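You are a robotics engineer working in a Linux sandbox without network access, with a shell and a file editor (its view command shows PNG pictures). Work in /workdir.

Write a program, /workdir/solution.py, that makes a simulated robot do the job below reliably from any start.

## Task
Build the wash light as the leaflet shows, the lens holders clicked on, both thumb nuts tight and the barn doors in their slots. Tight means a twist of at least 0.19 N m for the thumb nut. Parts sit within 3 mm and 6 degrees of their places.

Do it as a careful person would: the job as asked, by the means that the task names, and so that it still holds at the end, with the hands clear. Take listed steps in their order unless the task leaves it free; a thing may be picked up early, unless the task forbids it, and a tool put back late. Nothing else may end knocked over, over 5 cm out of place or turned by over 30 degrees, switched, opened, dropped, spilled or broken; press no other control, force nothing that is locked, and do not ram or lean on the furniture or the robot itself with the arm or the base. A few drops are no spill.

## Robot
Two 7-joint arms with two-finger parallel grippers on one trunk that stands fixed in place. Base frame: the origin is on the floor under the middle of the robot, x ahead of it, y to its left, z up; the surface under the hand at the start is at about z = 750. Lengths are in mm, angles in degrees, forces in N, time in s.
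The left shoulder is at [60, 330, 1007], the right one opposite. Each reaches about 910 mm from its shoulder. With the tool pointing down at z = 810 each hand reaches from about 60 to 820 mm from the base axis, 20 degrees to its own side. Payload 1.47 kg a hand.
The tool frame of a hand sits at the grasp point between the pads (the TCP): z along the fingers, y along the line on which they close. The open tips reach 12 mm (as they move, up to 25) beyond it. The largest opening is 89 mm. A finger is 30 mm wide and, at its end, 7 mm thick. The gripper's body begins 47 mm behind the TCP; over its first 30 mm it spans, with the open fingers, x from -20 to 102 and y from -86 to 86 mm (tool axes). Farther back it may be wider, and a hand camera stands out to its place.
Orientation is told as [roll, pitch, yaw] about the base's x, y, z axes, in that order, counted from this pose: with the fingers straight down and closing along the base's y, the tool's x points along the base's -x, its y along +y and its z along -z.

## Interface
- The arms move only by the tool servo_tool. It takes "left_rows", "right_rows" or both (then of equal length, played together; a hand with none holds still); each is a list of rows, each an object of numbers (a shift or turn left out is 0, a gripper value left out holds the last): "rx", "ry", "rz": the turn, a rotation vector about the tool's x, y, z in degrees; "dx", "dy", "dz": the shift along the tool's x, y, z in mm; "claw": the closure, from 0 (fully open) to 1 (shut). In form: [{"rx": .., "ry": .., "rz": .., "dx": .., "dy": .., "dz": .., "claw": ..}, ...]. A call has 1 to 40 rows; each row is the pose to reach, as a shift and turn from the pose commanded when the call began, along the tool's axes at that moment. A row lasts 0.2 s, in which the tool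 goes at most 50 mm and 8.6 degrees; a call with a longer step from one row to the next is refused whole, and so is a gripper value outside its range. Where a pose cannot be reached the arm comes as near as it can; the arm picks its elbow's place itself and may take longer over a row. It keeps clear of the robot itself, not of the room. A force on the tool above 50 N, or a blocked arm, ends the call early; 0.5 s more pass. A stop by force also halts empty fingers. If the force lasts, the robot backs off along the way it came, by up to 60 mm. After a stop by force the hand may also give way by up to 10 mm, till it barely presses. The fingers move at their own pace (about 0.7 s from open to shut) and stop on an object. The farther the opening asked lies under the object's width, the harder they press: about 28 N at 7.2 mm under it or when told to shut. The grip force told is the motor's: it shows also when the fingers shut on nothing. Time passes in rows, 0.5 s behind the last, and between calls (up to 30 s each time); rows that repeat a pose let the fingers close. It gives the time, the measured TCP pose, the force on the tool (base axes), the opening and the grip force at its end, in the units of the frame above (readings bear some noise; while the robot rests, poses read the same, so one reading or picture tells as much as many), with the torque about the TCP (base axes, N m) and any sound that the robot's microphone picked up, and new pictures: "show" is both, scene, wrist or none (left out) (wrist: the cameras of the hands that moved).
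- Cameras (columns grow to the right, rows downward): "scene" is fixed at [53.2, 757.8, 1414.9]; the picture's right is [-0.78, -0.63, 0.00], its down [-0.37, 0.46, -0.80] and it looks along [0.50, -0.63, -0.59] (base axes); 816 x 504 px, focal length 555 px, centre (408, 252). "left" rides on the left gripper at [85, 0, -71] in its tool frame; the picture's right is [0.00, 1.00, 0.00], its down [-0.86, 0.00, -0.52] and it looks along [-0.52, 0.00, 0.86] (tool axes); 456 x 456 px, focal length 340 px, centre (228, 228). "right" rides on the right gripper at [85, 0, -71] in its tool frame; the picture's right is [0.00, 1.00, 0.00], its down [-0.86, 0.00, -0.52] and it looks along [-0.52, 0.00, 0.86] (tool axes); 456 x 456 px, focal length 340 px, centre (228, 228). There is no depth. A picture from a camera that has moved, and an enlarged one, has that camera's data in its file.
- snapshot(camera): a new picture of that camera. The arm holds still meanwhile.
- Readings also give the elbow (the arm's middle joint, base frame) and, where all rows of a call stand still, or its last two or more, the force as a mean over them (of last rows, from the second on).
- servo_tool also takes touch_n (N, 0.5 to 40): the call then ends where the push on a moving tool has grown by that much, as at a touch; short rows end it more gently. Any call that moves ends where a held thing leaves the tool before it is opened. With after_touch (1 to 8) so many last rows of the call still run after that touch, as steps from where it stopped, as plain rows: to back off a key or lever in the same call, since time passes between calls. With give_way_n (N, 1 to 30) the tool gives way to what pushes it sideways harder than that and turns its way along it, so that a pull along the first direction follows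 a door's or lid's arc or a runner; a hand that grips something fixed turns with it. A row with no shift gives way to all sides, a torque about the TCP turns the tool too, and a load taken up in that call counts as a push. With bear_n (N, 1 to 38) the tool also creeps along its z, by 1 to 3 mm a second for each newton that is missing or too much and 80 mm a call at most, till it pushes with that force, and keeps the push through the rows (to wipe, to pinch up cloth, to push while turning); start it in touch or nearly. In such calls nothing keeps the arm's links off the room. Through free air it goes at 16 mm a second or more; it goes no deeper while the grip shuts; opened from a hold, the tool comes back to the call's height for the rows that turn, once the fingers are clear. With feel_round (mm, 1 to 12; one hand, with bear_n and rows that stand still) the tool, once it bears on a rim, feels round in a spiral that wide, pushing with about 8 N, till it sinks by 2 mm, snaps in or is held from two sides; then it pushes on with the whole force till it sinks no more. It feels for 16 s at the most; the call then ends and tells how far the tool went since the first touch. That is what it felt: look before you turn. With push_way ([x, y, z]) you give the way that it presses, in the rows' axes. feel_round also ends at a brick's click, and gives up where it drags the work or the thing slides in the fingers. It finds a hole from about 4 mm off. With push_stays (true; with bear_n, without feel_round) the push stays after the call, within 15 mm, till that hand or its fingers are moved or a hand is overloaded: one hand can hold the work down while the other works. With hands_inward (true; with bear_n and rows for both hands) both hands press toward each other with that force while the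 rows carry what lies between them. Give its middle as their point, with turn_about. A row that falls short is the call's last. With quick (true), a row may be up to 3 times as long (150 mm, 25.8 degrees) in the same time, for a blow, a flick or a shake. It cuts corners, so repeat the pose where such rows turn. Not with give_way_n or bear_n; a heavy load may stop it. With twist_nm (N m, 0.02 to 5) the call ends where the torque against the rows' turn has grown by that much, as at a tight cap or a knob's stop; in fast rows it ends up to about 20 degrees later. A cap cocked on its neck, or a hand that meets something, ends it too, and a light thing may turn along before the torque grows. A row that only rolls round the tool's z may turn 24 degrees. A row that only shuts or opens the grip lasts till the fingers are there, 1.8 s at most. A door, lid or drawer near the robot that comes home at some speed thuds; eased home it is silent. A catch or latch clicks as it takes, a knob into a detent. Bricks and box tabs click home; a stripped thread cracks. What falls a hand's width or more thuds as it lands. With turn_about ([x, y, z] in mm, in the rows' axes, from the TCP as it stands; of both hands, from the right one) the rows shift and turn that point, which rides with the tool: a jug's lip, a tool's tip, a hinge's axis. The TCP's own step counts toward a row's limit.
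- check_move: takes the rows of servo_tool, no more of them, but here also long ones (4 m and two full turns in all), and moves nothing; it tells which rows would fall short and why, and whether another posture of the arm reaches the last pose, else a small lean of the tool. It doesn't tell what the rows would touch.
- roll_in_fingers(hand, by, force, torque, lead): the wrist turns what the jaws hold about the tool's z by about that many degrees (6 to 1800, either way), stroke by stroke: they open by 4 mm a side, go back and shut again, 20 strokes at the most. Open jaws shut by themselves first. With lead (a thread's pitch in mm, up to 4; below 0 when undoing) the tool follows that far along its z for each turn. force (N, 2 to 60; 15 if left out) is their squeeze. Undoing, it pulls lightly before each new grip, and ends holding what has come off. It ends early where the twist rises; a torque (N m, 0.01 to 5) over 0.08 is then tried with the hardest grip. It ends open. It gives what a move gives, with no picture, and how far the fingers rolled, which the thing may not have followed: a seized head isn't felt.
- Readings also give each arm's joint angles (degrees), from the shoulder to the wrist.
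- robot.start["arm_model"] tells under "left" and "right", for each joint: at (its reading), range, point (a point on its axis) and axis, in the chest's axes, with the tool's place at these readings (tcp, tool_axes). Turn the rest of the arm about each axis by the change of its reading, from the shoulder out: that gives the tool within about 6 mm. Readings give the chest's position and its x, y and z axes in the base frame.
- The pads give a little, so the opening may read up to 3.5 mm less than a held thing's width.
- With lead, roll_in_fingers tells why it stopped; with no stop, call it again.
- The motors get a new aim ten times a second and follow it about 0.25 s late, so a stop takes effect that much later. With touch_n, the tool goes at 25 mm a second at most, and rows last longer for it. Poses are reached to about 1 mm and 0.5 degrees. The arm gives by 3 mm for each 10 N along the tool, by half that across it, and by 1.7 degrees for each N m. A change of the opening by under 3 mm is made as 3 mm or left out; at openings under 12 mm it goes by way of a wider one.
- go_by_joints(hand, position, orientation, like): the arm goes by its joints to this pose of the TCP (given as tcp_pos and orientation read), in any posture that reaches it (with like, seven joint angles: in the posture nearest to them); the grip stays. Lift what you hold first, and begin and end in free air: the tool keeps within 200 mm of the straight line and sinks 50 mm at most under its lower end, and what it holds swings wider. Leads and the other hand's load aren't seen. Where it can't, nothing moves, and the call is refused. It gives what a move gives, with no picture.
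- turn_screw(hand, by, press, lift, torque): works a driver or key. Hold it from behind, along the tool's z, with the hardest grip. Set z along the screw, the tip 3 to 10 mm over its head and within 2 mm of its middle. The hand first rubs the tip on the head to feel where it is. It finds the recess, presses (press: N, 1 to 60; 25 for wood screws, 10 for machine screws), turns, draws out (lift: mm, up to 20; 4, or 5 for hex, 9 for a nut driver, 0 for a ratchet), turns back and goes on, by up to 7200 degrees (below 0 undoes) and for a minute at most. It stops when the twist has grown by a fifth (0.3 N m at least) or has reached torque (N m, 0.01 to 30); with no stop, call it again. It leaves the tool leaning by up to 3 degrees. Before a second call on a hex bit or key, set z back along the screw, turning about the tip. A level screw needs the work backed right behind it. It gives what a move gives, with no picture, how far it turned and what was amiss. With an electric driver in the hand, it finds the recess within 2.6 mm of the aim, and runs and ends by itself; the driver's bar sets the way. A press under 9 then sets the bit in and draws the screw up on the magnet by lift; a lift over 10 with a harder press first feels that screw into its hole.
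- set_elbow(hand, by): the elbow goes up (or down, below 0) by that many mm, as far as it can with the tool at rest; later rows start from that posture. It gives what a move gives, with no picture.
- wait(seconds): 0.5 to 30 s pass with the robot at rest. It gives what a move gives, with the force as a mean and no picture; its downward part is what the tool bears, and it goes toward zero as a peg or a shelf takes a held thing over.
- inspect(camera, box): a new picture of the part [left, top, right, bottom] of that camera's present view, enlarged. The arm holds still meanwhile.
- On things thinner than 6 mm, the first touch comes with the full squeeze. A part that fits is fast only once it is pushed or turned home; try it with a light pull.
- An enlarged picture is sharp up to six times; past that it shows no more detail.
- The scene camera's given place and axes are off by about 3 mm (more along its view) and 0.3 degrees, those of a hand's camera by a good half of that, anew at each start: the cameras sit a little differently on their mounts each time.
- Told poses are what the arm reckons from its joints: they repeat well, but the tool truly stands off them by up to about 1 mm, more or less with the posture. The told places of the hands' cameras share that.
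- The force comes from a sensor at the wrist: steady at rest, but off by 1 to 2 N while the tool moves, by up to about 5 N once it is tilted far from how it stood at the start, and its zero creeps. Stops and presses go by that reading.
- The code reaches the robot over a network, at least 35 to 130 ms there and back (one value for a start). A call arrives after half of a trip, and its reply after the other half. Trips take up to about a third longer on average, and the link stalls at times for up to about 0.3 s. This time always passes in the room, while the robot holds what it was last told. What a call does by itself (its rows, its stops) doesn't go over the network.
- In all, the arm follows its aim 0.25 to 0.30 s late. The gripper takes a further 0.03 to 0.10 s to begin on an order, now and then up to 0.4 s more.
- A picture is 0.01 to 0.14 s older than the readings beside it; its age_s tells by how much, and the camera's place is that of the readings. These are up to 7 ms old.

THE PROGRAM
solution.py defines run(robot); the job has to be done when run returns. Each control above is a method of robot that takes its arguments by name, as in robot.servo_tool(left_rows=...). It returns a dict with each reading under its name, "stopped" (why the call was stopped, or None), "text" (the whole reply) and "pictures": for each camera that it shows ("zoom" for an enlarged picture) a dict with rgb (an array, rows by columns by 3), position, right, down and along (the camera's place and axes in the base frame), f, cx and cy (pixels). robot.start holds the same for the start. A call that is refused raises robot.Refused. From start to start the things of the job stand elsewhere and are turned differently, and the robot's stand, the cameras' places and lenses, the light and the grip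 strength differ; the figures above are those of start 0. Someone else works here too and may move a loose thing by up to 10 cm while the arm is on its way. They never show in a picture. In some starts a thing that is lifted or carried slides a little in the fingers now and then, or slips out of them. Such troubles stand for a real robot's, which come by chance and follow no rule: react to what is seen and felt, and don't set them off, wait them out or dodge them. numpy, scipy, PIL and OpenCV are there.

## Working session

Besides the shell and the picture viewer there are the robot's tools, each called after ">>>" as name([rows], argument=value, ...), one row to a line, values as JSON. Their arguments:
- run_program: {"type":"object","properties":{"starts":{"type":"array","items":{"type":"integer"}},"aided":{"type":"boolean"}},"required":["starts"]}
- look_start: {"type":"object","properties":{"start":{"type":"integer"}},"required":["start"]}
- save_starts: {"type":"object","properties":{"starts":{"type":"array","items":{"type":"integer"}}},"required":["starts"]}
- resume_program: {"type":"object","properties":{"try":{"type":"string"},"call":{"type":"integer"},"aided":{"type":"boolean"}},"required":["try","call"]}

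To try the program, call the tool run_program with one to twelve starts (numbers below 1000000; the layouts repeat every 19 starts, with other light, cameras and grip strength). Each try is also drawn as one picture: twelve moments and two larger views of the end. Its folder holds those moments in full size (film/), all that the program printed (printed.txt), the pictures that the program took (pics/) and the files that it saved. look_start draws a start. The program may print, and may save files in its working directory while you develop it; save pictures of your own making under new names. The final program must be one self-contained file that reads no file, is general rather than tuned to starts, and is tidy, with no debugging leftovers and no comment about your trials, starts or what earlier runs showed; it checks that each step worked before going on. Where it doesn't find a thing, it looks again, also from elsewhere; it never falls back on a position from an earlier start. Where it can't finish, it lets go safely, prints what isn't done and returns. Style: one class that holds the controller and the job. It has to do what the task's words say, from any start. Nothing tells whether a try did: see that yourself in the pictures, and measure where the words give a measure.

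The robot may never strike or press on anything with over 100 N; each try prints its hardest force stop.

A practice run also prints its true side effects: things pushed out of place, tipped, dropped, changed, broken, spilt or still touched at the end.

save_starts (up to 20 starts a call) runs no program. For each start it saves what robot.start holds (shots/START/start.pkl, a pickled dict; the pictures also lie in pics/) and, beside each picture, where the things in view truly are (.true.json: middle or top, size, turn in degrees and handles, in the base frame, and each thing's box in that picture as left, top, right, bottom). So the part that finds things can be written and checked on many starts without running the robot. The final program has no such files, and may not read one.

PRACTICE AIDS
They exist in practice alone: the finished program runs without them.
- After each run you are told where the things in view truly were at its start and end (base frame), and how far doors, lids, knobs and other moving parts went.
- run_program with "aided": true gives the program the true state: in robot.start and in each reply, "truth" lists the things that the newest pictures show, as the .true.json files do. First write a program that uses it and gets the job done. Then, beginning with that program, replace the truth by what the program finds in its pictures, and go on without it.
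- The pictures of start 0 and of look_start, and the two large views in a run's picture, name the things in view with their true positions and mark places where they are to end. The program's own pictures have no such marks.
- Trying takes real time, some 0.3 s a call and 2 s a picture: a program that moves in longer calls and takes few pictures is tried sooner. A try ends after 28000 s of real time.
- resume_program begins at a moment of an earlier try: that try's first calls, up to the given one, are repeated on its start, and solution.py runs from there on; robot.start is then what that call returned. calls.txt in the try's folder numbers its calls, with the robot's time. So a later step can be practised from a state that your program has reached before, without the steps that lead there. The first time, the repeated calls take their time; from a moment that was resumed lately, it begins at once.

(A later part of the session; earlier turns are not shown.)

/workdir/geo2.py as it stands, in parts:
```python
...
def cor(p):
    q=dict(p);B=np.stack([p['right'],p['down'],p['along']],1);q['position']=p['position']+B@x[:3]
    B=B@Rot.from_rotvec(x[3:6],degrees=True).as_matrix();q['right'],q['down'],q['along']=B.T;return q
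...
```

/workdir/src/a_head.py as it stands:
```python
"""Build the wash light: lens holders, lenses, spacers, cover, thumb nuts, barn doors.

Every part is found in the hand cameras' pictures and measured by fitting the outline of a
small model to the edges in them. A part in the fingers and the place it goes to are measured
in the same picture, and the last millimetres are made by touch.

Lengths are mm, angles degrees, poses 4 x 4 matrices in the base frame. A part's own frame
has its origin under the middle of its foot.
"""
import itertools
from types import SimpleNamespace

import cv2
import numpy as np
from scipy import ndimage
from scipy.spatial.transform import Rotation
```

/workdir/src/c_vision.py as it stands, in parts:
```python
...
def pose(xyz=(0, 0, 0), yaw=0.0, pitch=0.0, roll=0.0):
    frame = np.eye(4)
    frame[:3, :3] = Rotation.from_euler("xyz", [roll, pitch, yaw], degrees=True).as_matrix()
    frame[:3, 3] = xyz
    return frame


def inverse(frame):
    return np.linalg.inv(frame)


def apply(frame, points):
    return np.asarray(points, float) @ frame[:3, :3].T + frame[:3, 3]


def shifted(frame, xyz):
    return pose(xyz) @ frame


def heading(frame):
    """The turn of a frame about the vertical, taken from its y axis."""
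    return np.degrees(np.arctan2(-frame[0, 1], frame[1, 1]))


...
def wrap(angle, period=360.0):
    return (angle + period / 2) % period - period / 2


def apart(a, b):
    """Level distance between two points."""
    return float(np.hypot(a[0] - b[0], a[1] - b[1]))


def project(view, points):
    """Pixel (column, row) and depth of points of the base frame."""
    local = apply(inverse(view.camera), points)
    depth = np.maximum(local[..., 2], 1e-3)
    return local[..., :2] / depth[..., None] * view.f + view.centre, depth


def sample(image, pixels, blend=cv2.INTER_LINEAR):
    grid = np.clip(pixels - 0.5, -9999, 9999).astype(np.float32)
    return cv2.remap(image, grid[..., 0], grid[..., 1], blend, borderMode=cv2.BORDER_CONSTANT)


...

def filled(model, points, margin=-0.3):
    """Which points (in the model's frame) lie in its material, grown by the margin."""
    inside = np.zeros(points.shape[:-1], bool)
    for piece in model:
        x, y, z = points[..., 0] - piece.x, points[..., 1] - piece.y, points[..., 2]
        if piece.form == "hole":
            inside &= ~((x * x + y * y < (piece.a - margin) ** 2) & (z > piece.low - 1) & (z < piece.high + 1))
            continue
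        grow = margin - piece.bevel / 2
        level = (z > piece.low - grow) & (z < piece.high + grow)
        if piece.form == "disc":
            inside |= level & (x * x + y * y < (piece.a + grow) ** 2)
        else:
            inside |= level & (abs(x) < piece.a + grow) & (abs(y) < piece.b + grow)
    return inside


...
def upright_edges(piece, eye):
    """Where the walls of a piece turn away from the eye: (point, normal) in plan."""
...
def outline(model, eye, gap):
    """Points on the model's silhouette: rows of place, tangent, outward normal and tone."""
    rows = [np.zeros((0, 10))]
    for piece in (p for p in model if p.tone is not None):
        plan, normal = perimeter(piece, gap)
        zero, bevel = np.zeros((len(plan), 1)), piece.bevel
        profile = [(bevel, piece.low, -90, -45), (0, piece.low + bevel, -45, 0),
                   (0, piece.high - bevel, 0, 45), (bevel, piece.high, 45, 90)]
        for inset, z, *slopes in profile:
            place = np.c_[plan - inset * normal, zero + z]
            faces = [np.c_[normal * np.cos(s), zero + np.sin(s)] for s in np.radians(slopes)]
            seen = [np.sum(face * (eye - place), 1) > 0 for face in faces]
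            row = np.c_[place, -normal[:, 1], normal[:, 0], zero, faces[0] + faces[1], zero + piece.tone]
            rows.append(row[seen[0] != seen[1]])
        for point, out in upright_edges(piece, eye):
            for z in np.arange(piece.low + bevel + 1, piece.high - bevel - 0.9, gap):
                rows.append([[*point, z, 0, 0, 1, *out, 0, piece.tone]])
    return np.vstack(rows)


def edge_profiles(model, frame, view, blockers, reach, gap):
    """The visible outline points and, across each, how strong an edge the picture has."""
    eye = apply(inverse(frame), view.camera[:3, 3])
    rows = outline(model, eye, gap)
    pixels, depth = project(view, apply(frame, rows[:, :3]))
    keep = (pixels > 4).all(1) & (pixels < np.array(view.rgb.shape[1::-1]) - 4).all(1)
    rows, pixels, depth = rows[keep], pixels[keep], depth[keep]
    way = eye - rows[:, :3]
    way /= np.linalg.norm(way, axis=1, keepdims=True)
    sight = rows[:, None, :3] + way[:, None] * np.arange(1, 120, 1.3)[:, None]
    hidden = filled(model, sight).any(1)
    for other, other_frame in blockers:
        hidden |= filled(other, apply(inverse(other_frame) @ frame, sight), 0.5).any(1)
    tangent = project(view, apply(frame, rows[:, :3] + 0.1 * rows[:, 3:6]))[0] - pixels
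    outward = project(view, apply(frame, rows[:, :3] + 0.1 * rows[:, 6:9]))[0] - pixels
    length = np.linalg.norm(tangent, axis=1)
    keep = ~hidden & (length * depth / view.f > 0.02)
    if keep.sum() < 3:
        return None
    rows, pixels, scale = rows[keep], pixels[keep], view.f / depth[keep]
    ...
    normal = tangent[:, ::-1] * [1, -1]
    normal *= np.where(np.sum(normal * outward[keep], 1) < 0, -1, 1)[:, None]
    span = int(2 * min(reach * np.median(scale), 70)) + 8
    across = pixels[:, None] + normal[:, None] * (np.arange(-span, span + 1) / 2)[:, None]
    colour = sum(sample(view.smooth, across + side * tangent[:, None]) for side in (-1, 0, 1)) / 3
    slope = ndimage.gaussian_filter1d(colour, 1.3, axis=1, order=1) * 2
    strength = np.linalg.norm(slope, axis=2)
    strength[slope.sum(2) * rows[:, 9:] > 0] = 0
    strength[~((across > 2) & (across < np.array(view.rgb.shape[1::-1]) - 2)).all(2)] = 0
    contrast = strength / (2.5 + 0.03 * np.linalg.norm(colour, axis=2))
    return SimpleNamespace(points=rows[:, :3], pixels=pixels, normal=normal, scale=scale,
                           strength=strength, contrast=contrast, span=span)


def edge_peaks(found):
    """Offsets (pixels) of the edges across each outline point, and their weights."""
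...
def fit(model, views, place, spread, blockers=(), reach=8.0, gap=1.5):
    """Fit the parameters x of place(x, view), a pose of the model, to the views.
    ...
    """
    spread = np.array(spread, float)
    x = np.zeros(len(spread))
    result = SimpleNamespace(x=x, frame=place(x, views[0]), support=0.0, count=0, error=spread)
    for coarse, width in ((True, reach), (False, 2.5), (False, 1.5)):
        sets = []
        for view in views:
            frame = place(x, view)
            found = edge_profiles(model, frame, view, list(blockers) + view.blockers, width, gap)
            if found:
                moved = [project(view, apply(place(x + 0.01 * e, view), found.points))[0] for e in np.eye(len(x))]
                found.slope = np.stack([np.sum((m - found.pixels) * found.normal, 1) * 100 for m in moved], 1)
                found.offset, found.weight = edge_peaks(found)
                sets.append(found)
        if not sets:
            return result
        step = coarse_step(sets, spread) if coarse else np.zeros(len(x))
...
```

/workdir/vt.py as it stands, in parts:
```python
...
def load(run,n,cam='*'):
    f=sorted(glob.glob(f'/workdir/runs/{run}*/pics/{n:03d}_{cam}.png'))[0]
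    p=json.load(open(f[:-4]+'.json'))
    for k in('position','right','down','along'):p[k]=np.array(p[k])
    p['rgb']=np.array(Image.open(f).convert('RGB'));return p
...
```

```bash
cd /workdir && cat > src/b0.py <<'E'


# ---------------------------------------------------------------- models of the parts

def piece(form, a, b, low, high, at, bevel, tone, flare=0.0):
    """One solid of a model. Its tone is 1 if it is lighter than what lies behind it, -1 if
    darker, 0 if either, and None if its outline is of no use for measuring."""
    return SimpleNamespace(form=form, a=a, b=b, low=low, high=high, x=at[0], y=at[1],
                           bevel=bevel, tone=tone, flare=flare)


def disc(radius, low, high, at=(0, 0), bevel=0.0, tone=0):
    return piece("disc", radius, radius, low, high, at, bevel, tone)


def hole(radius, low, high, at=(0, 0), bevel=0.0, tone=0):
    return piece("hole", radius, radius, low, high, at, bevel, tone)


def block(half_x, half_y, low, high, at=(0, 0), bevel=0.0, tone=0, flare=0.0):
    """A box; its half length grows by flare from its foot to its top."""
    return piece("block", half_x, half_y, low, high, at, bevel, tone, flare)


def ring(radius, count=12, at=(0, 0)):
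    angle = np.arange(count) * 2 * np.pi / count
    return radius * np.c_[np.cos(angle), np.sin(angle)] + at


def grid(xs, ys):
    return np.array(list(itertools.product(xs, ys)), float)


def border(half_x, half_y):
    return np.vstack([grid((-half_x, half_x), np.linspace(-0.8, 0.8, 4) * half_y),
                      grid(np.linspace(-0.8, 0.8, 5) * half_x, (-half_y, half_y))])


def door(name, half_foot, half_top):
    plate = block(half_foot, 1, 16, 72, tone=-1, flare=half_top - half_foot)
    return SimpleNamespace(name=name, model=[plate, block(half_foot, 2.5, 11.5, 16.5, tone=None),
                                             block(20, 2, 0, 11.5, tone=-1)],
                           solid=[block(max(half_foot, half_top), 3, 0, 72)],
                           width=2.0, height=72, tips=56, opening=20, turns=(0, 180))


LEDS = grid((-29, 29), (-29, 29))
STUDS = grid((-60, 60), (0,))
SOCKETS = [(0, -58, 0), (0, 58, 0), (-86, 0, 90), (86, 0, 90)]
BOARD, STUD_TOP, PLATE, SOCKET_TOP, RACK_FLOOR = 56.0, 101.0, 34.0, 45.0, 14.0
ANY_TURN = tuple(range(0, 360, 15))

# A kind of thing has a model for measuring, a solid for keeping clear of it and a pattern for
# finding it: (colour, height, points in plan). A part also has the width and the height above
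# its foot at which the fingertips take it, and the opening with which they come.
HOUSING = SimpleNamespace(
    name="housing", turns=range(0, 360, 6),
    model=[block(80, 54, BOARD - 0.8, BOARD, tone=1)] + [disc(5.4, 60.7, 60.7, at) for at in LEDS]
    + [disc(3, BOARD, STUD_TOP, at, tone=None) for at in STUDS],
    solid=[block(105, 75, 0, BOARD, (0, 9))] + [disc(4, 0, STUD_TOP, at) for at in STUDS],
    pattern=[("pale", BOARD, np.vstack([border(74, 49), grid((-8, 8), (-8, 8))])),
             ("dark", BOARD - 2, border(84, 58)), ("bare", 30, border(116, 92) + (0, 9)),
             ("covered", 45, grid(range(-80, 81, 20), (72, 80)))])
COVER = SimpleNamespace(
    name="cover", width=20.0, height=48, tips=PLATE + 2.5, opening=40, turns=tuple(range(0, 360, 45)),
    model=[block(93, 65, 0, PLATE, tone=None), block(93, 65, PLATE, PLATE), disc(10, PLATE, 48, bevel=0.8, tone=-1)]
    + [block(*((6, 24) if turn else (24, 6)), PLATE, SOCKET_TOP, (x, y), tone=-1) for x, y, turn in SOCKETS]
    + [hole(15.45, PLATE - 1.5, PLATE, at) for at in LEDS] + [hole(3.4, PLATE - 1.5, PLATE, at) for at in STUDS],
    solid=[block(93, 65, 0, PLATE), disc(10, 0, 48)]
    + [block(*((6, 24) if turn else (24, 6)), 0, SOCKET_TOP, (x, y)) for x, y, turn in SOCKETS],
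    pattern=[("grey", PLATE, np.vstack([grid((-80, -55, 55, 80), (-55, -38, 38, 55)), grid((0,), (-30, 30))])),
             ("dark", SOCKET_TOP - 3, np.vstack([grid((-86, 86), (-15, 0, 15)), grid((-15, 0, 15), (-58, 58))])),
             ("bare", PLATE / 2, border(110, 82))])
RACK = SimpleNamespace(
    name="door rack", turns=range(0, 360, 6),
    model=[block(45, 80, 0, RACK_FLOOR, bevel=1.2)], solid=[block(45, 80, 0, 25)],
    pattern=[("brown", RACK_FLOOR, grid((-38, -15, 15, 38), (-74, -42, 0))),
             ("dark", 70, grid((-65, -50, 50, 65), (20, 60))), ("dark", 70, grid((-20, 0, 20), (-60, -20, 20, 60))),
             ("bare", 10, np.vstack([grid((-35, 0, 35), (-94,)), grid((-60, 60), (-75, -50))]))])
HOLDER = SimpleNamespace(
    name="lens holder", width=35.5, height=20, tips=4.0, opening=58, turns=ANY_TURN,
    model=[disc(18, 0, 20, bevel=0.5, tone=-1)], solid=[disc(18, 0, 20)],
    pattern=[("dark", 18, np.vstack([ring(15), ring(11, 6)])), ("bare", 12, ring(27, 16))])
LENS = SimpleNamespace(
    name="lens", width=36.0, height=16, tips=7.5, opening=58, turns=ANY_TURN,
    model=[disc(13.8, 0, 6), disc(18, 6, 16, bevel=0.6)], solid=[disc(18, 0, 17)],
    pattern=[("pale", 14, np.vstack([ring(14), ring(6, 4)])), ("bare", 11, ring(25, 16))])
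SPACER = SimpleNamespace(
    name="spacer", width=16.0, height=30, tips=18.0, opening=40, turns=ANY_TURN,
    model=[disc(8, 0, 30, bevel=0.5), hole(3.4, 0, 30, bevel=1, tone=1)], solid=[disc(8, 0, 30)],
    pattern=[("grey", 27, ring(6, 8)), ("bare", 24, ring(15, 16))])
NUT = SimpleNamespace(
    name="thumb nut", width=24.5, height=20, tips=12.0, opening=48, turns=ANY_TURN,
    model=[disc(9, 0, 8), disc(12.2, 8, 20), hole(3.5, 0, 20, tone=1)], solid=[disc(13, 0, 20)],
    pattern=[("brass", 18, np.vstack([ring(9.5, 8), ring(6, 4)])), ("bare", 14, ring(19, 16))])
SHORT_DOOR, LONG_DOOR = door("short barn door", 46.3, 31), door("long barn door", 74.3, 79)
RACKED = [(SHORT_DOOR, -60), (SHORT_DOOR, -20), (LONG_DOOR, 20), (LONG_DOOR, 60)]
E
python3 - <<'E'
s=open('/workdir/src/c_vision.py').read()
s=s.replace('''            inside |= level & (abs(x) < piece.a + grow) & (abs(y) < piece.b + grow)
''','''            half = piece.a + piece.flare * (z - piece.low) / max(piece.high - piece.low, 1)
            inside |= level & (abs(x) < half + grow) & (abs(y) < piece.b + grow)
''')
s=s.replace('''            place = np.c_[plan - inset * normal, zero + z]
''','''            place = np.c_[(plan - inset * normal) * [widening(piece, z), 1], zero + z]
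''')
s=s.replace('''        for point, out in upright_edges(piece, eye):
            for z in np.arange(piece.low + bevel + 1, piece.high - bevel - 0.9, gap):
                rows.append([[*point, z, 0, 0, 1, *out, 0, piece.tone]])
''','''        for (x, y), out in upright_edges(piece, eye):
            for z in np.arange(piece.low + bevel + 1, piece.high - bevel - 0.9, gap):
                here, above = x * widening(piece, z), x * widening(piece, z + 1)
                rows.append([[here, y, z, above - here, 0, 1, *out, 0, piece.tone]])
''')
s=s.replace('''def filled(model''','''def widening(piece, z):
    return 1 + piece.flare / piece.a * (z - piece.low) / max(piece.high - piece.low, 1)


def filled(model''')
s=s.replace('''            half = piece.a + piece.flare * (z - piece.low) / max(piece.high - piece.low, 1)
            inside |= level & (abs(x) < half + grow) & (abs(y) < piece.b + grow)
''','''            inside |= level & (abs(x) < piece.a * widening(piece, z) + grow) & (abs(y) < piece.b + grow)
''')
s=s.replace('''        for inset, z, *slopes in profile:
''','''        for inset, z, *slopes in profile[2:] if piece.form == "hole" else profile:
''')
s=s.replace('''    keep = (pixels > 4).all(1) & (pixels < np.array(view.rgb.shape[1::-1]) - 4).all(1)
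''','''    keep = sample(view.open, pixels[None])[0] > 0.99 if len(rows) else np.zeros(0, bool)
''')
s=s.replace('''    strength[~((across > 2) & (across < np.array(view.rgb.shape[1::-1]) - 2)).all(2)] = 0
''','''    strength[sample(view.open, across) < 0.5] = 0
''')
s=s.replace("for other, other_frame in blockers:","for other, other_frame in blockers:").replace("list(blockers) + view.blockers","blockers")
open('/workdir/src/c_vision.py','w').write(s)
E
cat > src/d_find.py <<'E'


# ---------------------------------------------------------------- finding things by colour

def ramp(value, zero, one):
    return np.clip((value - zero) / (one - zero), 0, 1)


def bench_colour(smooth):
    """The colour of the green bench top in a picture, or None if it shows too little of it."""
    red, green, blue = smooth.reshape(-1, 3)[::7].T
    bench = (green > 1.2 * red) & (green > 0.9 * blue) & (blue > red) & (green > 40)
    return np.median(np.c_[red, green, blue][bench], 0) if bench.mean() > 0.04 else None


def colours(view):
    """How far each pixel is of each colour, judged against the bench top."""
    if view.colours is None:
        red, green, blue = np.moveaxis(view.smooth / view.bench * [0.69, 1.0, 0.87], 2, 0).astype(np.float32) + 0.02
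        dark = ramp(np.maximum(red, green), 0.5, 0.33)
        bare = ramp(green / red, 1.17, 1.3) * ramp(blue / green, 1.25, 1.1) * ramp(green, 0.2, 0.35)
        brown = ramp(green / red, 0.8, 0.7)
        grey = ramp(green / red, 1.27, 1.15) * ramp(blue / red, 0.7, 0.85) * ramp(red, 0.35, 0.55)
        view.colours = dict(dark=dark, bare=bare, covered=1 - bare, brown=brown, grey=grey,
                            pale=grey * ramp(red, 0.7, 1.0), blue=ramp(blue / green, 1.3, 1.6),
                            brass=ramp(blue / green, 0.72, 0.58) * ramp(green / red, 0.58, 0.68))
    return view.colours


def plan_view(views, colour, z, corner, shape, cell):
    """A map (rows along x) of a colour on a level plane; steep views count most."""
    total, weights = np.zeros(shape, np.float32), np.full(shape, 1e-3, np.float32)
    xs, ys = corner[0] + cell * np.arange(shape[0])[:, None], corner[1] + cell * np.arange(shape[1])
    for view in views:
        lens = np.array([[view.f, 0, view.centre[0] - 0.5], [0, view.f, view.centre[1] - 0.5], [0, 0, 1]])
        plane = np.array([[0, cell, corner[0]], [cell, 0, corner[1]], [0, 0, z], [0, 0, 1]])
        warp = lens @ inverse(view.camera)[:3] @ plane
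        seen = cv2.warpPerspective(np.dstack([colours(view)[colour], view.open]), warp, shape[::-1],
                                   flags=cv2.INTER_LINEAR | cv2.WARP_INVERSE_MAP)
        eye, along = view.camera[:3, 3], view.camera[:3, 2]
        ahead = (xs - eye[0]) * along[0] + (ys - eye[1]) * along[1] + (z - eye[2]) * along[2] > 0
        weight = seen[..., 1] * ahead / (1 + ((xs - eye[0]) ** 2 + (ys - eye[1]) ** 2) / (eye[2] - z) ** 2) ** 3
        total += weight * seen[..., 0]
        weights += weight
    return total / weights


def matches(kind, views, floor, middle, half, count):
    """Where in a region of a level floor a kind's pattern shows best: (score, frame), best first."""
    size = max(abs(points).max() for _, _, points in kind.pattern)
    cell = 2.0 if size < 40 else 3.0
    rim = int(1.5 * size / cell) + 2
    rows, columns = (int(2 * h / cell) for h in half)
    corner = np.subtract(middle[:2], half)
    maps = [plan_view(views, colour, floor + z, corner - rim * cell, (rows + 2 * rim, columns + 2 * rim), cell)
            for colour, z, _ in kind.pattern]
    best, turns = np.zeros((rows, columns), np.float32), np.zeros((rows, columns))
    for turn in range(0, 360, 5) if size >= 40 else (0,):
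        score = 1.0
        for chart, (_, _, points) in zip(maps, kind.pattern):
            cells = np.rint(points @ pose(yaw=turn)[:2, :2].T / cell).astype(int) + rim
            score = score * sum(chart[i:i + rows, j:j + columns] for i, j in cells) / len(cells)
        turns[score > best] = turn
        best = np.maximum(best, score)
    best **= 2 / len(maps)
    peaks = np.argwhere((best == ndimage.maximum_filter(best, int(size / cell) * 2 + 1)) & (best > 0.15))
    found = [(float(best[i, j]), pose([*(corner + cell * np.array([i, j])), floor], turns[i, j])) for i, j in peaks]
    return sorted(found, key=lambda match: -match[0])[:count]
E
cat > src/e_hand.py <<'E'


# ---------------------------------------------------------------- the hands' shape and reach

DOWN = np.diag([-1.0, 1.0, -1.0, 1.0])


def tool(xyz, yaw, lean=0.0):
    """A pose of the tool; a lean above zero lifts the side of its camera."""
    return pose(xyz, yaw, lean) @ DOWN


def tip_depth(opening):
    """How far the fingertips reach beyond the TCP."""
    return np.sqrt(55 ** 2 - ((opening - 18) / 2) ** 2) - 29.7


def fingers(opening):
    """Pads, their ribs and their links, in the tool frame."""
    tip, inner = tip_depth(opening), opening / 2
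    return [block(half_x, half_y, low, high, (0, side * (inner + half_y)))
            for side in (-1, 1) for half_x, half_y, low, high in
            ((15, 3.5, tip - 42, tip), (10, 6.5, tip - 42, tip - 10), (16, 17, -60, tip - 36))]


def finger_mask(view, tcp, opening):
    """1 where a hand camera's picture is free of its own fingers and of its border."""
    mask = np.zeros(view.smooth.shape[:2], np.float32)
    mask[3:-3, 3:-3] = 1
    for box in fingers(opening):
        corners = [(box.x + x * box.a, box.y + y * box.b, z) for x in (-1, 1) for y in (-1, 1)
                   for z in (box.low, box.high)]
        hull = cv2.convexHull(np.rint(project(view, apply(tcp, corners))[0]).astype(np.int32))
        cv2.fillConvexPoly(mask, hull, 0)
        cv2.polylines(mask, [hull], True, 0, 5)
    return mask
E
cat > off.py <<'E'
import json,glob,pickle,os,time
from PIL import Image
src=''.join(open('/workdir/src/'+f).read() for f in('a_head.py','b0.py','c_vision.py','d_find.py','e_hand.py'))
exec(src)
np.set_printoptions(precision=2,suppress=True,linewidth=200)
CAM=np.eye(4);CAM[:3]=np.array([[0,1,0],[-.8565,0,-.516],[-.516,0,.8565],[85,0,-71]]).T
def lf(f,w=89,corr=np.eye(4)):
    p=json.load(open(f[:-4]+'.json'));cam=np.eye(4);cam[:3]=np.stack([p['right'],p['down'],p['along'],p['position']],1)
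    rgb=np.array(Image.open(f).convert('RGB'))
    v=SimpleNamespace(camera=cam@corr,f=p['f'],centre=np.array([p['cx'],p['cy']]),rgb=rgb,smooth=cv2.GaussianBlur(rgb.astype(np.float32),(0,0),.6),colours=None)
    v.tcp=cam@inverse(CAM);v.bench=bench_colour(v.smooth);v.open=finger_mask(v,v.tcp,w)
    if v.bench is None:v.bench=np.array([80,120,100.])
    return v
def lv(run,n,w=89,corr=np.eye(4)):
    return lf(sorted(glob.glob(f'/workdir/runs/{run}*/pics/{n:03d}_*.png'))[0],w,corr)
def resid(model,frame,view,blockers=(),gap=1.5):
    f=edge_profiles(model,frame,view,list(blockers),1.5,gap)
    if not f:return np.zeros((0,3)),np.zeros(0)
    o,w=edge_peaks(f)
    w=w*np.exp(-.5*(o/(.7*f.scale[:,None]))**2);i=w.argmax(1);k=np.arange(len(i));r=o[k,i]/f.scale;r[w[k,i]<.3]=np.nan
    return f.points,r
def draw(model,frame,view,k=2,blockers=(),im=None):
    if im is None:im=cv2.resize(view.rgb,None,fx=k,fy=k,interpolation=cv2.INTER_CUBIC)
    P,r=resid(model,frame,view,blockers)
    for p,e in zip(project(view,apply(frame,P))[0],r):cv2.circle(im,tuple(int(v) for v in p*k),1,(0,255,0) if abs(e)<.25 else (255,255,0) if abs(e)<.6 else (255,0,0),-1)
    return im
def truth(d):
    T=[]
    for t in pickle.load(open(d+'/truth.pkl','rb')):
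        if not any(t['name']==u['name'] and apart(t['centre'],u['centre'])<3 for u in T):T.append(t)
    return T
def save(ims,name,cols):
    h=max(i.shape[0] for i in ims);w=max(i.shape[1] for i in ims);W=np.zeros((h*((len(ims)+cols-1)//cols),w*cols,3),np.uint8)
    for k,i in enumerate(ims):W[k//cols*h:k//cols*h+i.shape[0],k%cols*w:k%cols*w+i.shape[1]]=i
    Image.fromarray(W).save('/workdir/pics/'+name+'.png')
E
cat > t1.py <<'E'
exec(open('off.py').read())
for d in sorted(glob.glob('runs/00[89]_*')):
    V=[lf(f) for f in sorted(glob.glob(d+'/pics/*.png')) if 'scene' not in f];T=truth(d);t0=time.time();s=d[-2:]
    for k,n,c in((HOUSING,'housing',1),(COVER,'front',1),(RACK,'door holder',1),(HOLDER,'lens holder',4),(LENS,'frosted',4),(SPACER,'spacer',2),(NUT,'nut',2)):
        M=matches(k,V,750,(530,50),(380,620),c+2);tt=[t for t in T if n in t['name']]
        s+=' |'+k.name[-4:]
        for sc,f in M:
            e=min([apart(f[:3,3],t['centre']) for t in tt]+[99])
            s+=' %.2f'%sc+('*' if e>13 else '')
            if e<13 and c==1:s+='(%d,%d)'%(e,wrap(heading(f)-tt[0]['yaw'],180 if k is COVER else 360))
    print(s,round(time.time()-t0,1))
E
python3 t1.py
```

```text
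19 |sing 0.44* 0.44(12,0) 0.28* |over 0.89(1,1) 0.38* 0.24* |rack 0.88* |lder 0.83 0.75 0.73 0.73 0.57* 0.53* |lens 0.98 0.95 0.92 0.83 0.50* 0.46* |acer 0.91 0.85 0.52* 0.51* | nut 0.88* 0.55* 0.38* 0.33* 1.2
24 |sing 0.67(11,0) 0.52* 0.27* |over 0.74(7,-2) 0.42* |rack 0.69* |lder 0.87 0.86 0.83 0.79 0.50* 0.46* |lens 1.00 1.00 1.00 0.98 0.52* 0.48* |acer 0.93 0.82 0.55* 0.53* | nut 0.96* 0.88* 0.31* 0.28* 1.1
30 |sing 0.51* 0.43* 0.32* |over 0.95(4,2) 0.40* 0.31* |rack 0.87* |lder 0.85 0.83 0.81 0.80 0.57* 0.55* |lens 1.00 1.00 1.00 1.00 0.51* 0.47* |acer 0.93 0.92 0.53* 0.53* | nut 0.92* 0.77* 0.34* 0.27* 1.1
20 |sing 0.42* 0.40* 0.28* |over 0.95(0,-1) 0.35* 0.23* |rack 0.64* |lder 0.88 0.83 0.81 0.72* 0.69 0.45* |lens 1.00 0.99 0.97 0.97 0.48* 0.47* |acer 0.98 0.87 0.55* 0.54* | nut 1.00* 0.81 0.35* 0.30* 1.1
21 |sing 0.53(9,-2) 0.42* 0.23* |over 0.80(2,2) 0.49* 0.19* |rack 0.70* |lder 0.86 0.81 0.78 0.75 0.55* 0.48* |lens 0.99 0.99 0.96 0.96 0.49* 0.48* |acer 0.88 0.86 0.53* 0.51* | nut 0.95 0.89 0.34* 0.22* 1.1
22 |sing 0.45* 0.44* 0.27* |over 0.92(5,0) 0.47* 0.24* |rack 0.65* |lder 0.79 0.77 0.74 0.74 0.50* 0.41* |lens 1.00 0.99 0.99 0.71 0.48* 0.47* |acer 0.86 0.84 0.50* 0.49* | nut 1.00* 0.94* 0.30* 0.29* 1.1
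23 |sing 0.47(8,-1) 0.44* 0.30* |over 0.86(4,0) 0.40* 0.26* |rack 0.69* |lder 0.85 0.84 0.83 0.83 0.54* 0.39* |lens 1.00 1.00 1.00 0.99 0.48* 0.47* |acer 0.94 0.85 0.53* 0.52* | nut 0.99* 0.56* 0.29* 0.25* 1.1
25 |sing 0.55(10,0) 0.45* 0.28* |over 0.91(4,2) 0.47* 0.27* |rack 0.65* |lder 0.85 0.82 0.82 0.82 0.49* 0.40* |lens 0.99 0.99 0.99 0.98 0.51* 0.50* |acer 0.87 0.80 0.51* 0.51* | nut 0.93* 0.86* 0.36* 0.23* 1.1
26 |sing 0.46(8,-2) 0.40* 0.28* |over 0.90(4,0) 0.44* 0.23* |rack 0.64* |lder 0.95 0.85 0.83 0.79 0.35* 0.35* |lens 1.00 0.99 0.99 0.98 0.45* 0.44* |acer 0.85 0.84 0.53* 0.52* | nut 0.99* 0.86* 0.31* 0.25* 1.1
27 |sing 0.52(8,0) 0.46* 0.27* |over 0.73(2,1) 0.45* 0.26* |rack 0.72* |lder 0.90 0.78 0.75 0.75 0.46* 0.42* |lens 1.00 0.98 0.96 0.95 0.48* 0.47* |acer 0.94 0.83 0.53* 0.52* | nut 1.00* 1.00 0.37* 0.21* 1.1
28 |sing 0.46* 0.46* 0.26* |over 0.87(1,0) 0.50* 0.19* |rack 0.65* |lder 0.83 0.78 0.77 0.71 0.47* 0.45* |lens 0.98 0.97 0.97 0.89 0.55* 0.47* |acer 0.95 0.88 0.52* 0.50* | nut 0.98* 0.93* 0.27* 0.19* 1.1
29 |sing 0.47* 0.47(3,179) 0.30* |over 0.86(5,1) 0.47* 0.30* |rack 0.71* |lder 0.91 0.85 0.82 0.77 0.48* 0.45* |lens 1.00 1.00 1.00 0.97 0.48* 0.48* |acer 0.88 0.77 0.53* 0.50* | nut 1.00* 0.99* 0.29* 0.22* 1.1
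31 |sing 0.54(12,0) 0.43* 0.27* |over 0.83(2,1) 0.48* 0.27* |rack 0.72* |lder 0.83 0.82 0.77 0.74 0.53* 0.46* |lens 1.00 1.00 0.98 0.97 0.50* 0.45* |acer 0.81 0.79 0.52* 0.47* | nut 0.96* 0.94* 0.43* 0.32* 1.1
32 |sing 0.48(3,-180) 0.44* 0.27* |over 0.90(3,-1) 0.50* 0.23* |rack 0.59* |lder 0.92 0.88 0.77 0.73 0.56* 0.43* |lens 1.00 1.00 1.00 0.92 0.49* 0.48* |acer 0.96 0.91 0.58* 0.55* | nut 1.00* 1.00* 0.41* 0.32* 1.1
33 |sing 0.49(9,1) 0.46* 0.26* |over 0.82(3,0) 0.47* 0.26* |rack 0.61* |lder 0.91 0.86 0.84 0.84 0.56* 0.50* |lens 0.98 0.98 0.97 0.94 0.51* 0.49* |acer 0.90 0.82 0.55* 0.54* | nut 0.91* 0.89 0.25* 0.24* 1.1
```

```bash
cd /workdir && cat > t2.py <<'E'
exec(open('off.py').read())
ims=[]
for s in (19,20,22,29):
    d=glob.glob(f'runs/00[89]_start{s}')[0]
    V=[lf(f) for f in sorted(glob.glob(d+'/pics/*.png')) if 'scene' not in f];T=truth(d)
    h=[t for t in T if 'housing' in t['name']][0]
    c=np.array(h['centre'][:2])-150
    m=np.dstack([plan_view(V,k,806,c,(300,300),1.) for k in('pale','bare','dark')])
    ims.append((m*255).astype(np.uint8))
    if s==20:print([(round(a,2),f[:2,3]) for a,f in matches(HOLDER,V,750,(530,50),(380,620),5)])
for s in (19,23,24,33):
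    d=glob.glob(f'runs/00[89]_start{s}')[0]
    V=[lf(f) for f in sorted(glob.glob(d+'/pics/*.png')) if 'scene' not in f]
    m=np.dstack([plan_view(V,k,750,(100,-750),(330,500),3.) for k in('brass','bare','blue')])
    ims.append((m*255).astype(np.uint8))
    print([(round(a,2),f[:2,3]) for a,f in matches(NUT,V,750,(530,50),(380,620),3)])
save(ims,'a',4)
E
python3 t2.py
```

```text
[(0.88, array([260., 300.])), (0.83, array([252.,  84.])), (0.81, array([394., 308.])), (0.72, array([ 888., -248.])), (0.69, array([566., 104.]))]
[(0.88, array([394., -76.])), (0.55, array([292.,  32.])), (0.38, array([ 548., -204.]))]
[(0.99, array([308., -12.])), (0.56, array([476., -40.])), (0.29, array([ 476., -166.]))]
[(0.96, array([442., -46.])), (0.88, array([736., -10.])), (0.31, array([ 644., -338.]))]
[(0.91, array([ 568., -132.])), (0.89, array([634., -72.])), (0.25, array([ 586., -274.]))]
```

View /workdir/pics/a.png

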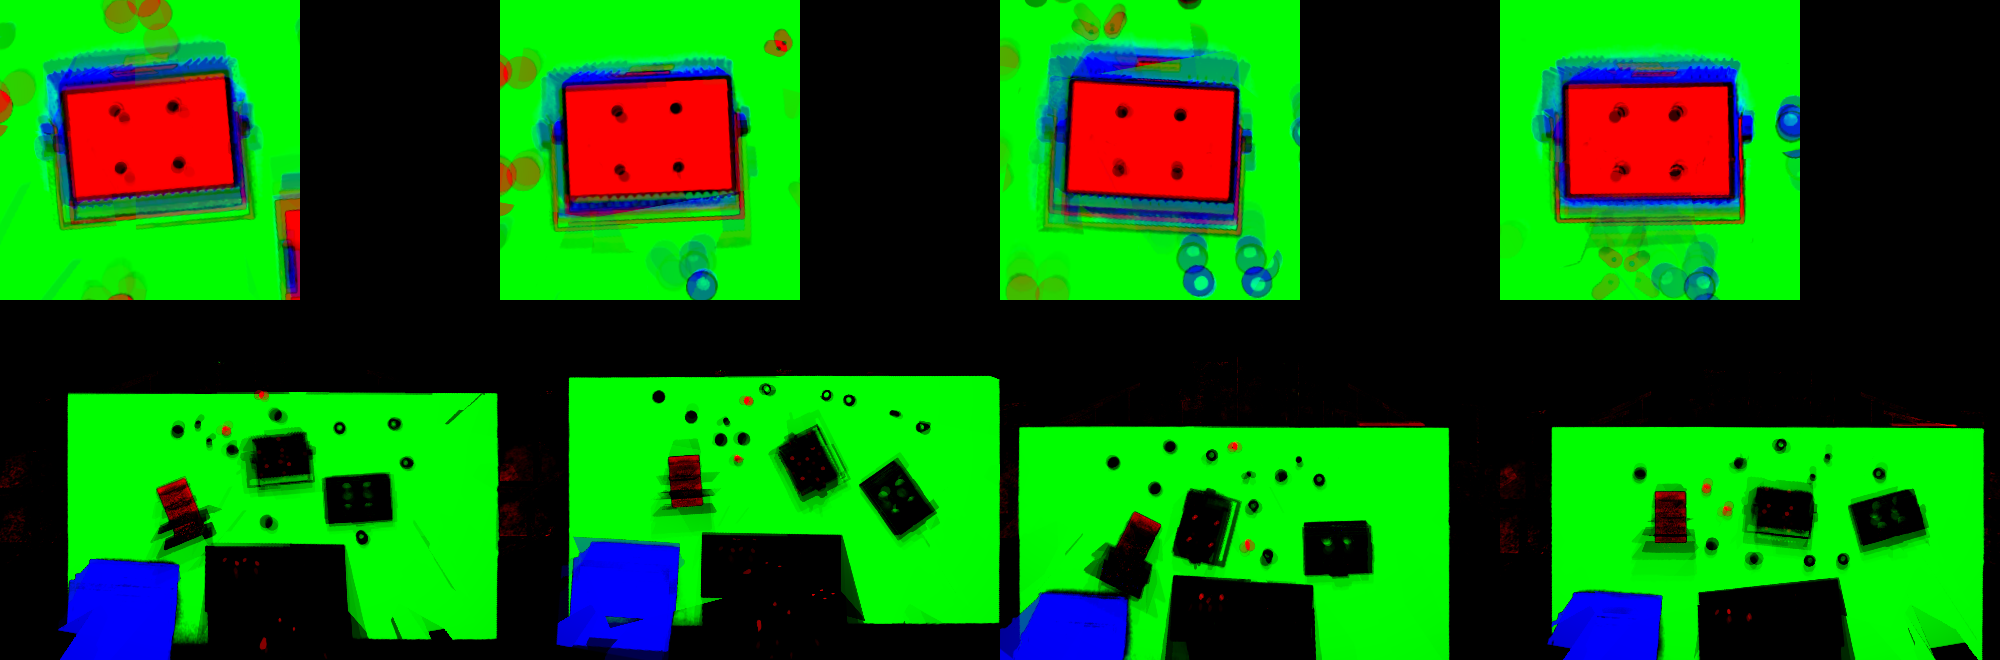

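```bash
cd /workdir && python3 - <<'E'
s=open('src/b0.py').read()
s=s.replace('name="housing", turns=range(0, 360, 6),','name="housing",').replace('name="door rack", turns=range(0, 360, 6),','name="door rack",')
s=s.replace('solid=[block(105, 75, 0, BOARD, (0, 9))]','solid=[block(94, 84, 0, BOARD), block(106, 18, 0, BOARD)]')
s=s.replace('''("dark", BOARD - 2, border(84, 58)), ("bare", 30, border(116, 92) + (0, 9)),
             ("covered", 45, grid(range(-80, 81, 20), (72, 80)))])''','''("dim", BOARD - 1, border(84, 58)), ("bare", 30, border(120, 104))])''')
open('src/b0.py','w').write(s)
s=open('src/d_find.py').read()
s=s.replace('''        view.colours = dict(dark=dark, bare=bare, covered=1 - bare, brown=brown, grey=grey,
                            pale=grey * ramp(red, 0.7, 1.0), blue=ramp(blue / green, 1.3, 1.6),
''','''        pale = grey * ramp(red, 0.7, 1.0)
        view.colours = dict(dark=dark, bare=bare, brown=brown, grey=grey, pale=pale, dim=(1 - pale) * (1 - bare),
                            blue=ramp(blue / green, 1.3, 1.6),
''')
s+='''

def on_floor(frame, x):
    """A frame shifted in plan and, with a third number, turned about its own upright."""
    return shifted(frame, (x[0], x[1], 0)) @ pose(yaw=x[2] if len(x) > 2 else 0)


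def measure(kind, frame, views, spread=4.0, blockers=()):
    """Fit a thing that stands near this frame to the two views that see it most steeply."""
    top = apply(frame, (0, 0, kind.model[0].high))
    views = [view for view in views if sample(view.open, project(view, top[None, None])[0])[0, 0] > 0.5] or views
    views = sorted(views, key=lambda view: apart(view.camera[:3, 3], top))[:2]
    spreads = (spread, spread) if kind.model[0].form == "disc" else (spread, spread, spread * 0.6)
    return fit(kind.model, views, lambda x, view: on_floor(frame, x), spreads, blockers, reach=2.5 * spread + 2)
'''
open('src/d_find.py','w').write(s)
E
cat > t1.py <<'E'
exec(open('off.py').read())
for d in sorted(glob.glob('runs/00[89]_*')):
    V=[lf(f) for f in sorted(glob.glob(d+'/pics/*.png')) if 'scene' not in f];T=truth(d);t0=time.time();s=d[-2:]
    for k,n,c in((HOUSING,'housing',1),(COVER,'front',1),(RACK,'door holder',1),(HOLDER,'lens holder',4),(LENS,'frosted',4),(SPACER,'spacer',2),(NUT,'nut',2)):
        M=matches(k,V,750,(530,50),(380,620),c+2);tt=[t for t in T if n in t['name']]
        s+=' |'+k.name[-4:]
        R=[(sc,measure(k,f,V)) for sc,f in M]
        s+=' %.2f/%.2f'%(min(sc for sc,r in R[:c]),min(r.support for sc,r in R[:c]))
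        if R[c:]:s+=' no %.2f/%.2f'%(max(sc for sc,r in R[c:]),max(r.support for sc,r in R[c:]))
        if tt and k not in(NUT,RACK):s+=' e%.0f'%max(min(apart(r.frame[:3,3],t['centre']) for t in tt) for sc,r in R[:c])
    print(s,round(time.time()-t0,1))
ims=[]
for run,n,w in(('009_start20',1,89),('006',41,62),('006',37,35),('007',10,2)):
    v=lv(run,n,w);ims.append((v.rgb*(.55+.45*v.open[...,None])+np.array([70,0,0])*(1-v.open[...,None])).astype(np.uint8))
save(ims,'a',4)
E
python3 t1.py
```

```text
19 |sing 0.81/0.98 no 0.39/0.27 e15 |over 0.89/0.46 no 0.38/0.28 e3 |rack 0.88/0.64 |lder 0.73/0.55 no 0.57/0.26 e5 |lens 0.83/0.53 no 0.50/0.22 e5 |acer 0.85/0.61 no 0.52/0.24 e4 | nut 0.55/0.52 no 0.38/0.43 1.9
24 |sing 0.88/0.99 no 0.49/0.26 e10 |over 0.74/0.86 no 0.42/0.28 e4 |rack 0.69/0.50 |lder 0.79/0.51 no 0.50/0.42 e2 |lens 0.98/0.67 no 0.52/0.38 e4 |acer 0.82/0.59 no 0.55/0.19 e3 | nut 0.88/0.59 no 0.31/0.47 1.7
30 |sing 0.74/0.65 no 0.46/0.32 e14 |over 0.95/0.89 no 0.40/0.30 e4 |rack 0.87/0.42 |lder 0.80/0.84 no 0.57/0.34 e3 |lens 1.00/0.70 no 0.51/0.44 e2 |acer 0.92/0.86 no 0.53/0.16 e2 | nut 0.77/0.69 no 0.34/0.38 1.8
20 |sing 0.79/0.97 no 0.40/0.28 e13 |over 0.95/0.81 no 0.35/0.25 e3 |rack 0.64/0.49 |lder 0.72/0.11 no 0.69/0.41 e477 |lens 0.97/0.50 no 0.48/0.19 e5 |acer 0.87/0.77 no 0.55/0.19 e4 | nut 0.81/0.59 no 0.35/0.42 1.8
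21 |sing 0.84/0.57 no 0.43/0.29 e7 |over 0.80/0.59 no 0.49/0.33 e2 |rack 0.70/0.53 |lder 0.75/0.72 no 0.55/0.41 e5 |lens 0.96/0.69 no 0.49/0.42 e2 |acer 0.86/0.73 no 0.53/0.33 e2 | nut 0.89/0.92 no 0.34/0.49 1.8
22 |sing 0.86/0.98 no 0.43/0.30 e9 |over 0.92/0.77 no 0.47/0.30 e1 |rack 0.65/0.39 |lder 0.74/0.70 no 0.50/0.25 e3 |lens 0.71/0.62 no 0.48/0.29 e2 |acer 0.84/0.81 no 0.50/0.31 e2 | nut 0.94/0.64 no 0.30/0.37 1.8
23 |sing 0.88/0.96 no 0.48/0.34 e10 |over 0.86/0.74 no 0.40/0.25 e3 |rack 0.69/0.52 |lder 0.83/0.64 no 0.54/0.21 e3 |lens 0.99/0.76 no 0.48/0.32 e4 |acer 0.85/0.71 no 0.53/0.37 e3 | nut 0.56/0.92 no 0.29/0.47 1.8
25 |sing 0.92/0.80 no 0.44/0.37 e12 |over 0.91/0.52 no 0.47/0.28 e3 |rack 0.65/0.49 |lder 0.82/0.64 no 0.49/0.31 e3 |lens 0.98/0.56 no 0.51/0.29 e3 |acer 0.80/0.73 no 0.51/0.34 e2 | nut 0.86/0.76 no 0.36/0.43 1.8
26 |sing 0.82/0.60 no 0.43/0.31 e10 |over 0.90/0.84 no 0.44/0.24 e2 |rack 0.64/0.35 |lder 0.79/0.71 no 0.35/0.22 e3 |lens 0.98/0.78 no 0.45/0.28 e3 |acer 0.84/0.99 no 0.53/0.28 e3 | nut 0.86/0.56 no 0.31/0.44 1.8
27 |sing 0.86/0.62 no 0.41/0.26 e11 |over 0.73/0.76 no 0.45/0.38 e2 |rack 0.72/0.51 |lder 0.75/0.67 no 0.46/0.45 e3 |lens 0.95/0.48 no 0.48/0.29 e6 |acer 0.83/0.69 no 0.53/0.34 e4 | nut 1.00/0.66 no 0.37/0.44 1.8
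28 |sing 0.89/0.74 no 0.39/0.22 e10 |over 0.87/0.86 no 0.50/0.27 e4 |rack 0.65/0.41 |lder 0.71/0.66 no 0.47/0.43 e4 |lens 0.89/0.51 no 0.55/0.35 e5 |acer 0.88/0.99 no 0.52/0.35 e4 | nut 0.93/0.52 no 0.27/0.39 1.8
29 |sing 0.90/0.92 no 0.44/0.23 e8 |over 0.86/0.95 no 0.47/0.28 e3 |rack 0.71/0.53 |lder 0.77/0.70 no 0.48/0.34 e3 |lens 0.97/0.65 no 0.48/0.32 e2 |acer 0.77/0.66 no 0.53/0.28 e3 | nut 0.99/0.56 no 0.29/0.45 1.9
31 |sing 0.83/0.94 no 0.46/0.26 e10 |over 0.83/0.71 no 0.48/0.19 e2 |rack 0.72/0.63 |lder 0.74/0.61 no 0.53/0.39 e1 |lens 0.97/0.55 no 0.50/0.32 e2 |acer 0.79/0.60 no 0.52/0.34 e4 | nut 0.94/0.57 no 0.43/0.41 1.9
32 |sing 0.93/0.98 no 0.44/0.45 e12 |over 0.90/0.93 no 0.50/0.40 e2 |rack 0.59/0.57 |lder 0.73/0.81 no 0.56/0.25 e2 |lens 0.92/0.69 no 0.49/0.28 e3 |acer 0.91/0.96 no 0.58/0.27 e2 | nut 1.00/0.59 no 0.41/0.36 1.9
33 |sing 0.80/0.50 no 0.45/0.28 e14 |over 0.82/0.41 no 0.47/0.23 e3 |rack 0.61/0.53 |lder 0.84/0.66 no 0.56/0.43 e4 |lens 0.94/0.53 no 0.51/0.30 e3 |acer 0.82/0.89 no 0.55/0.35 e3 | nut 0.89/0.54 no 0.25/0.35 1.9
```

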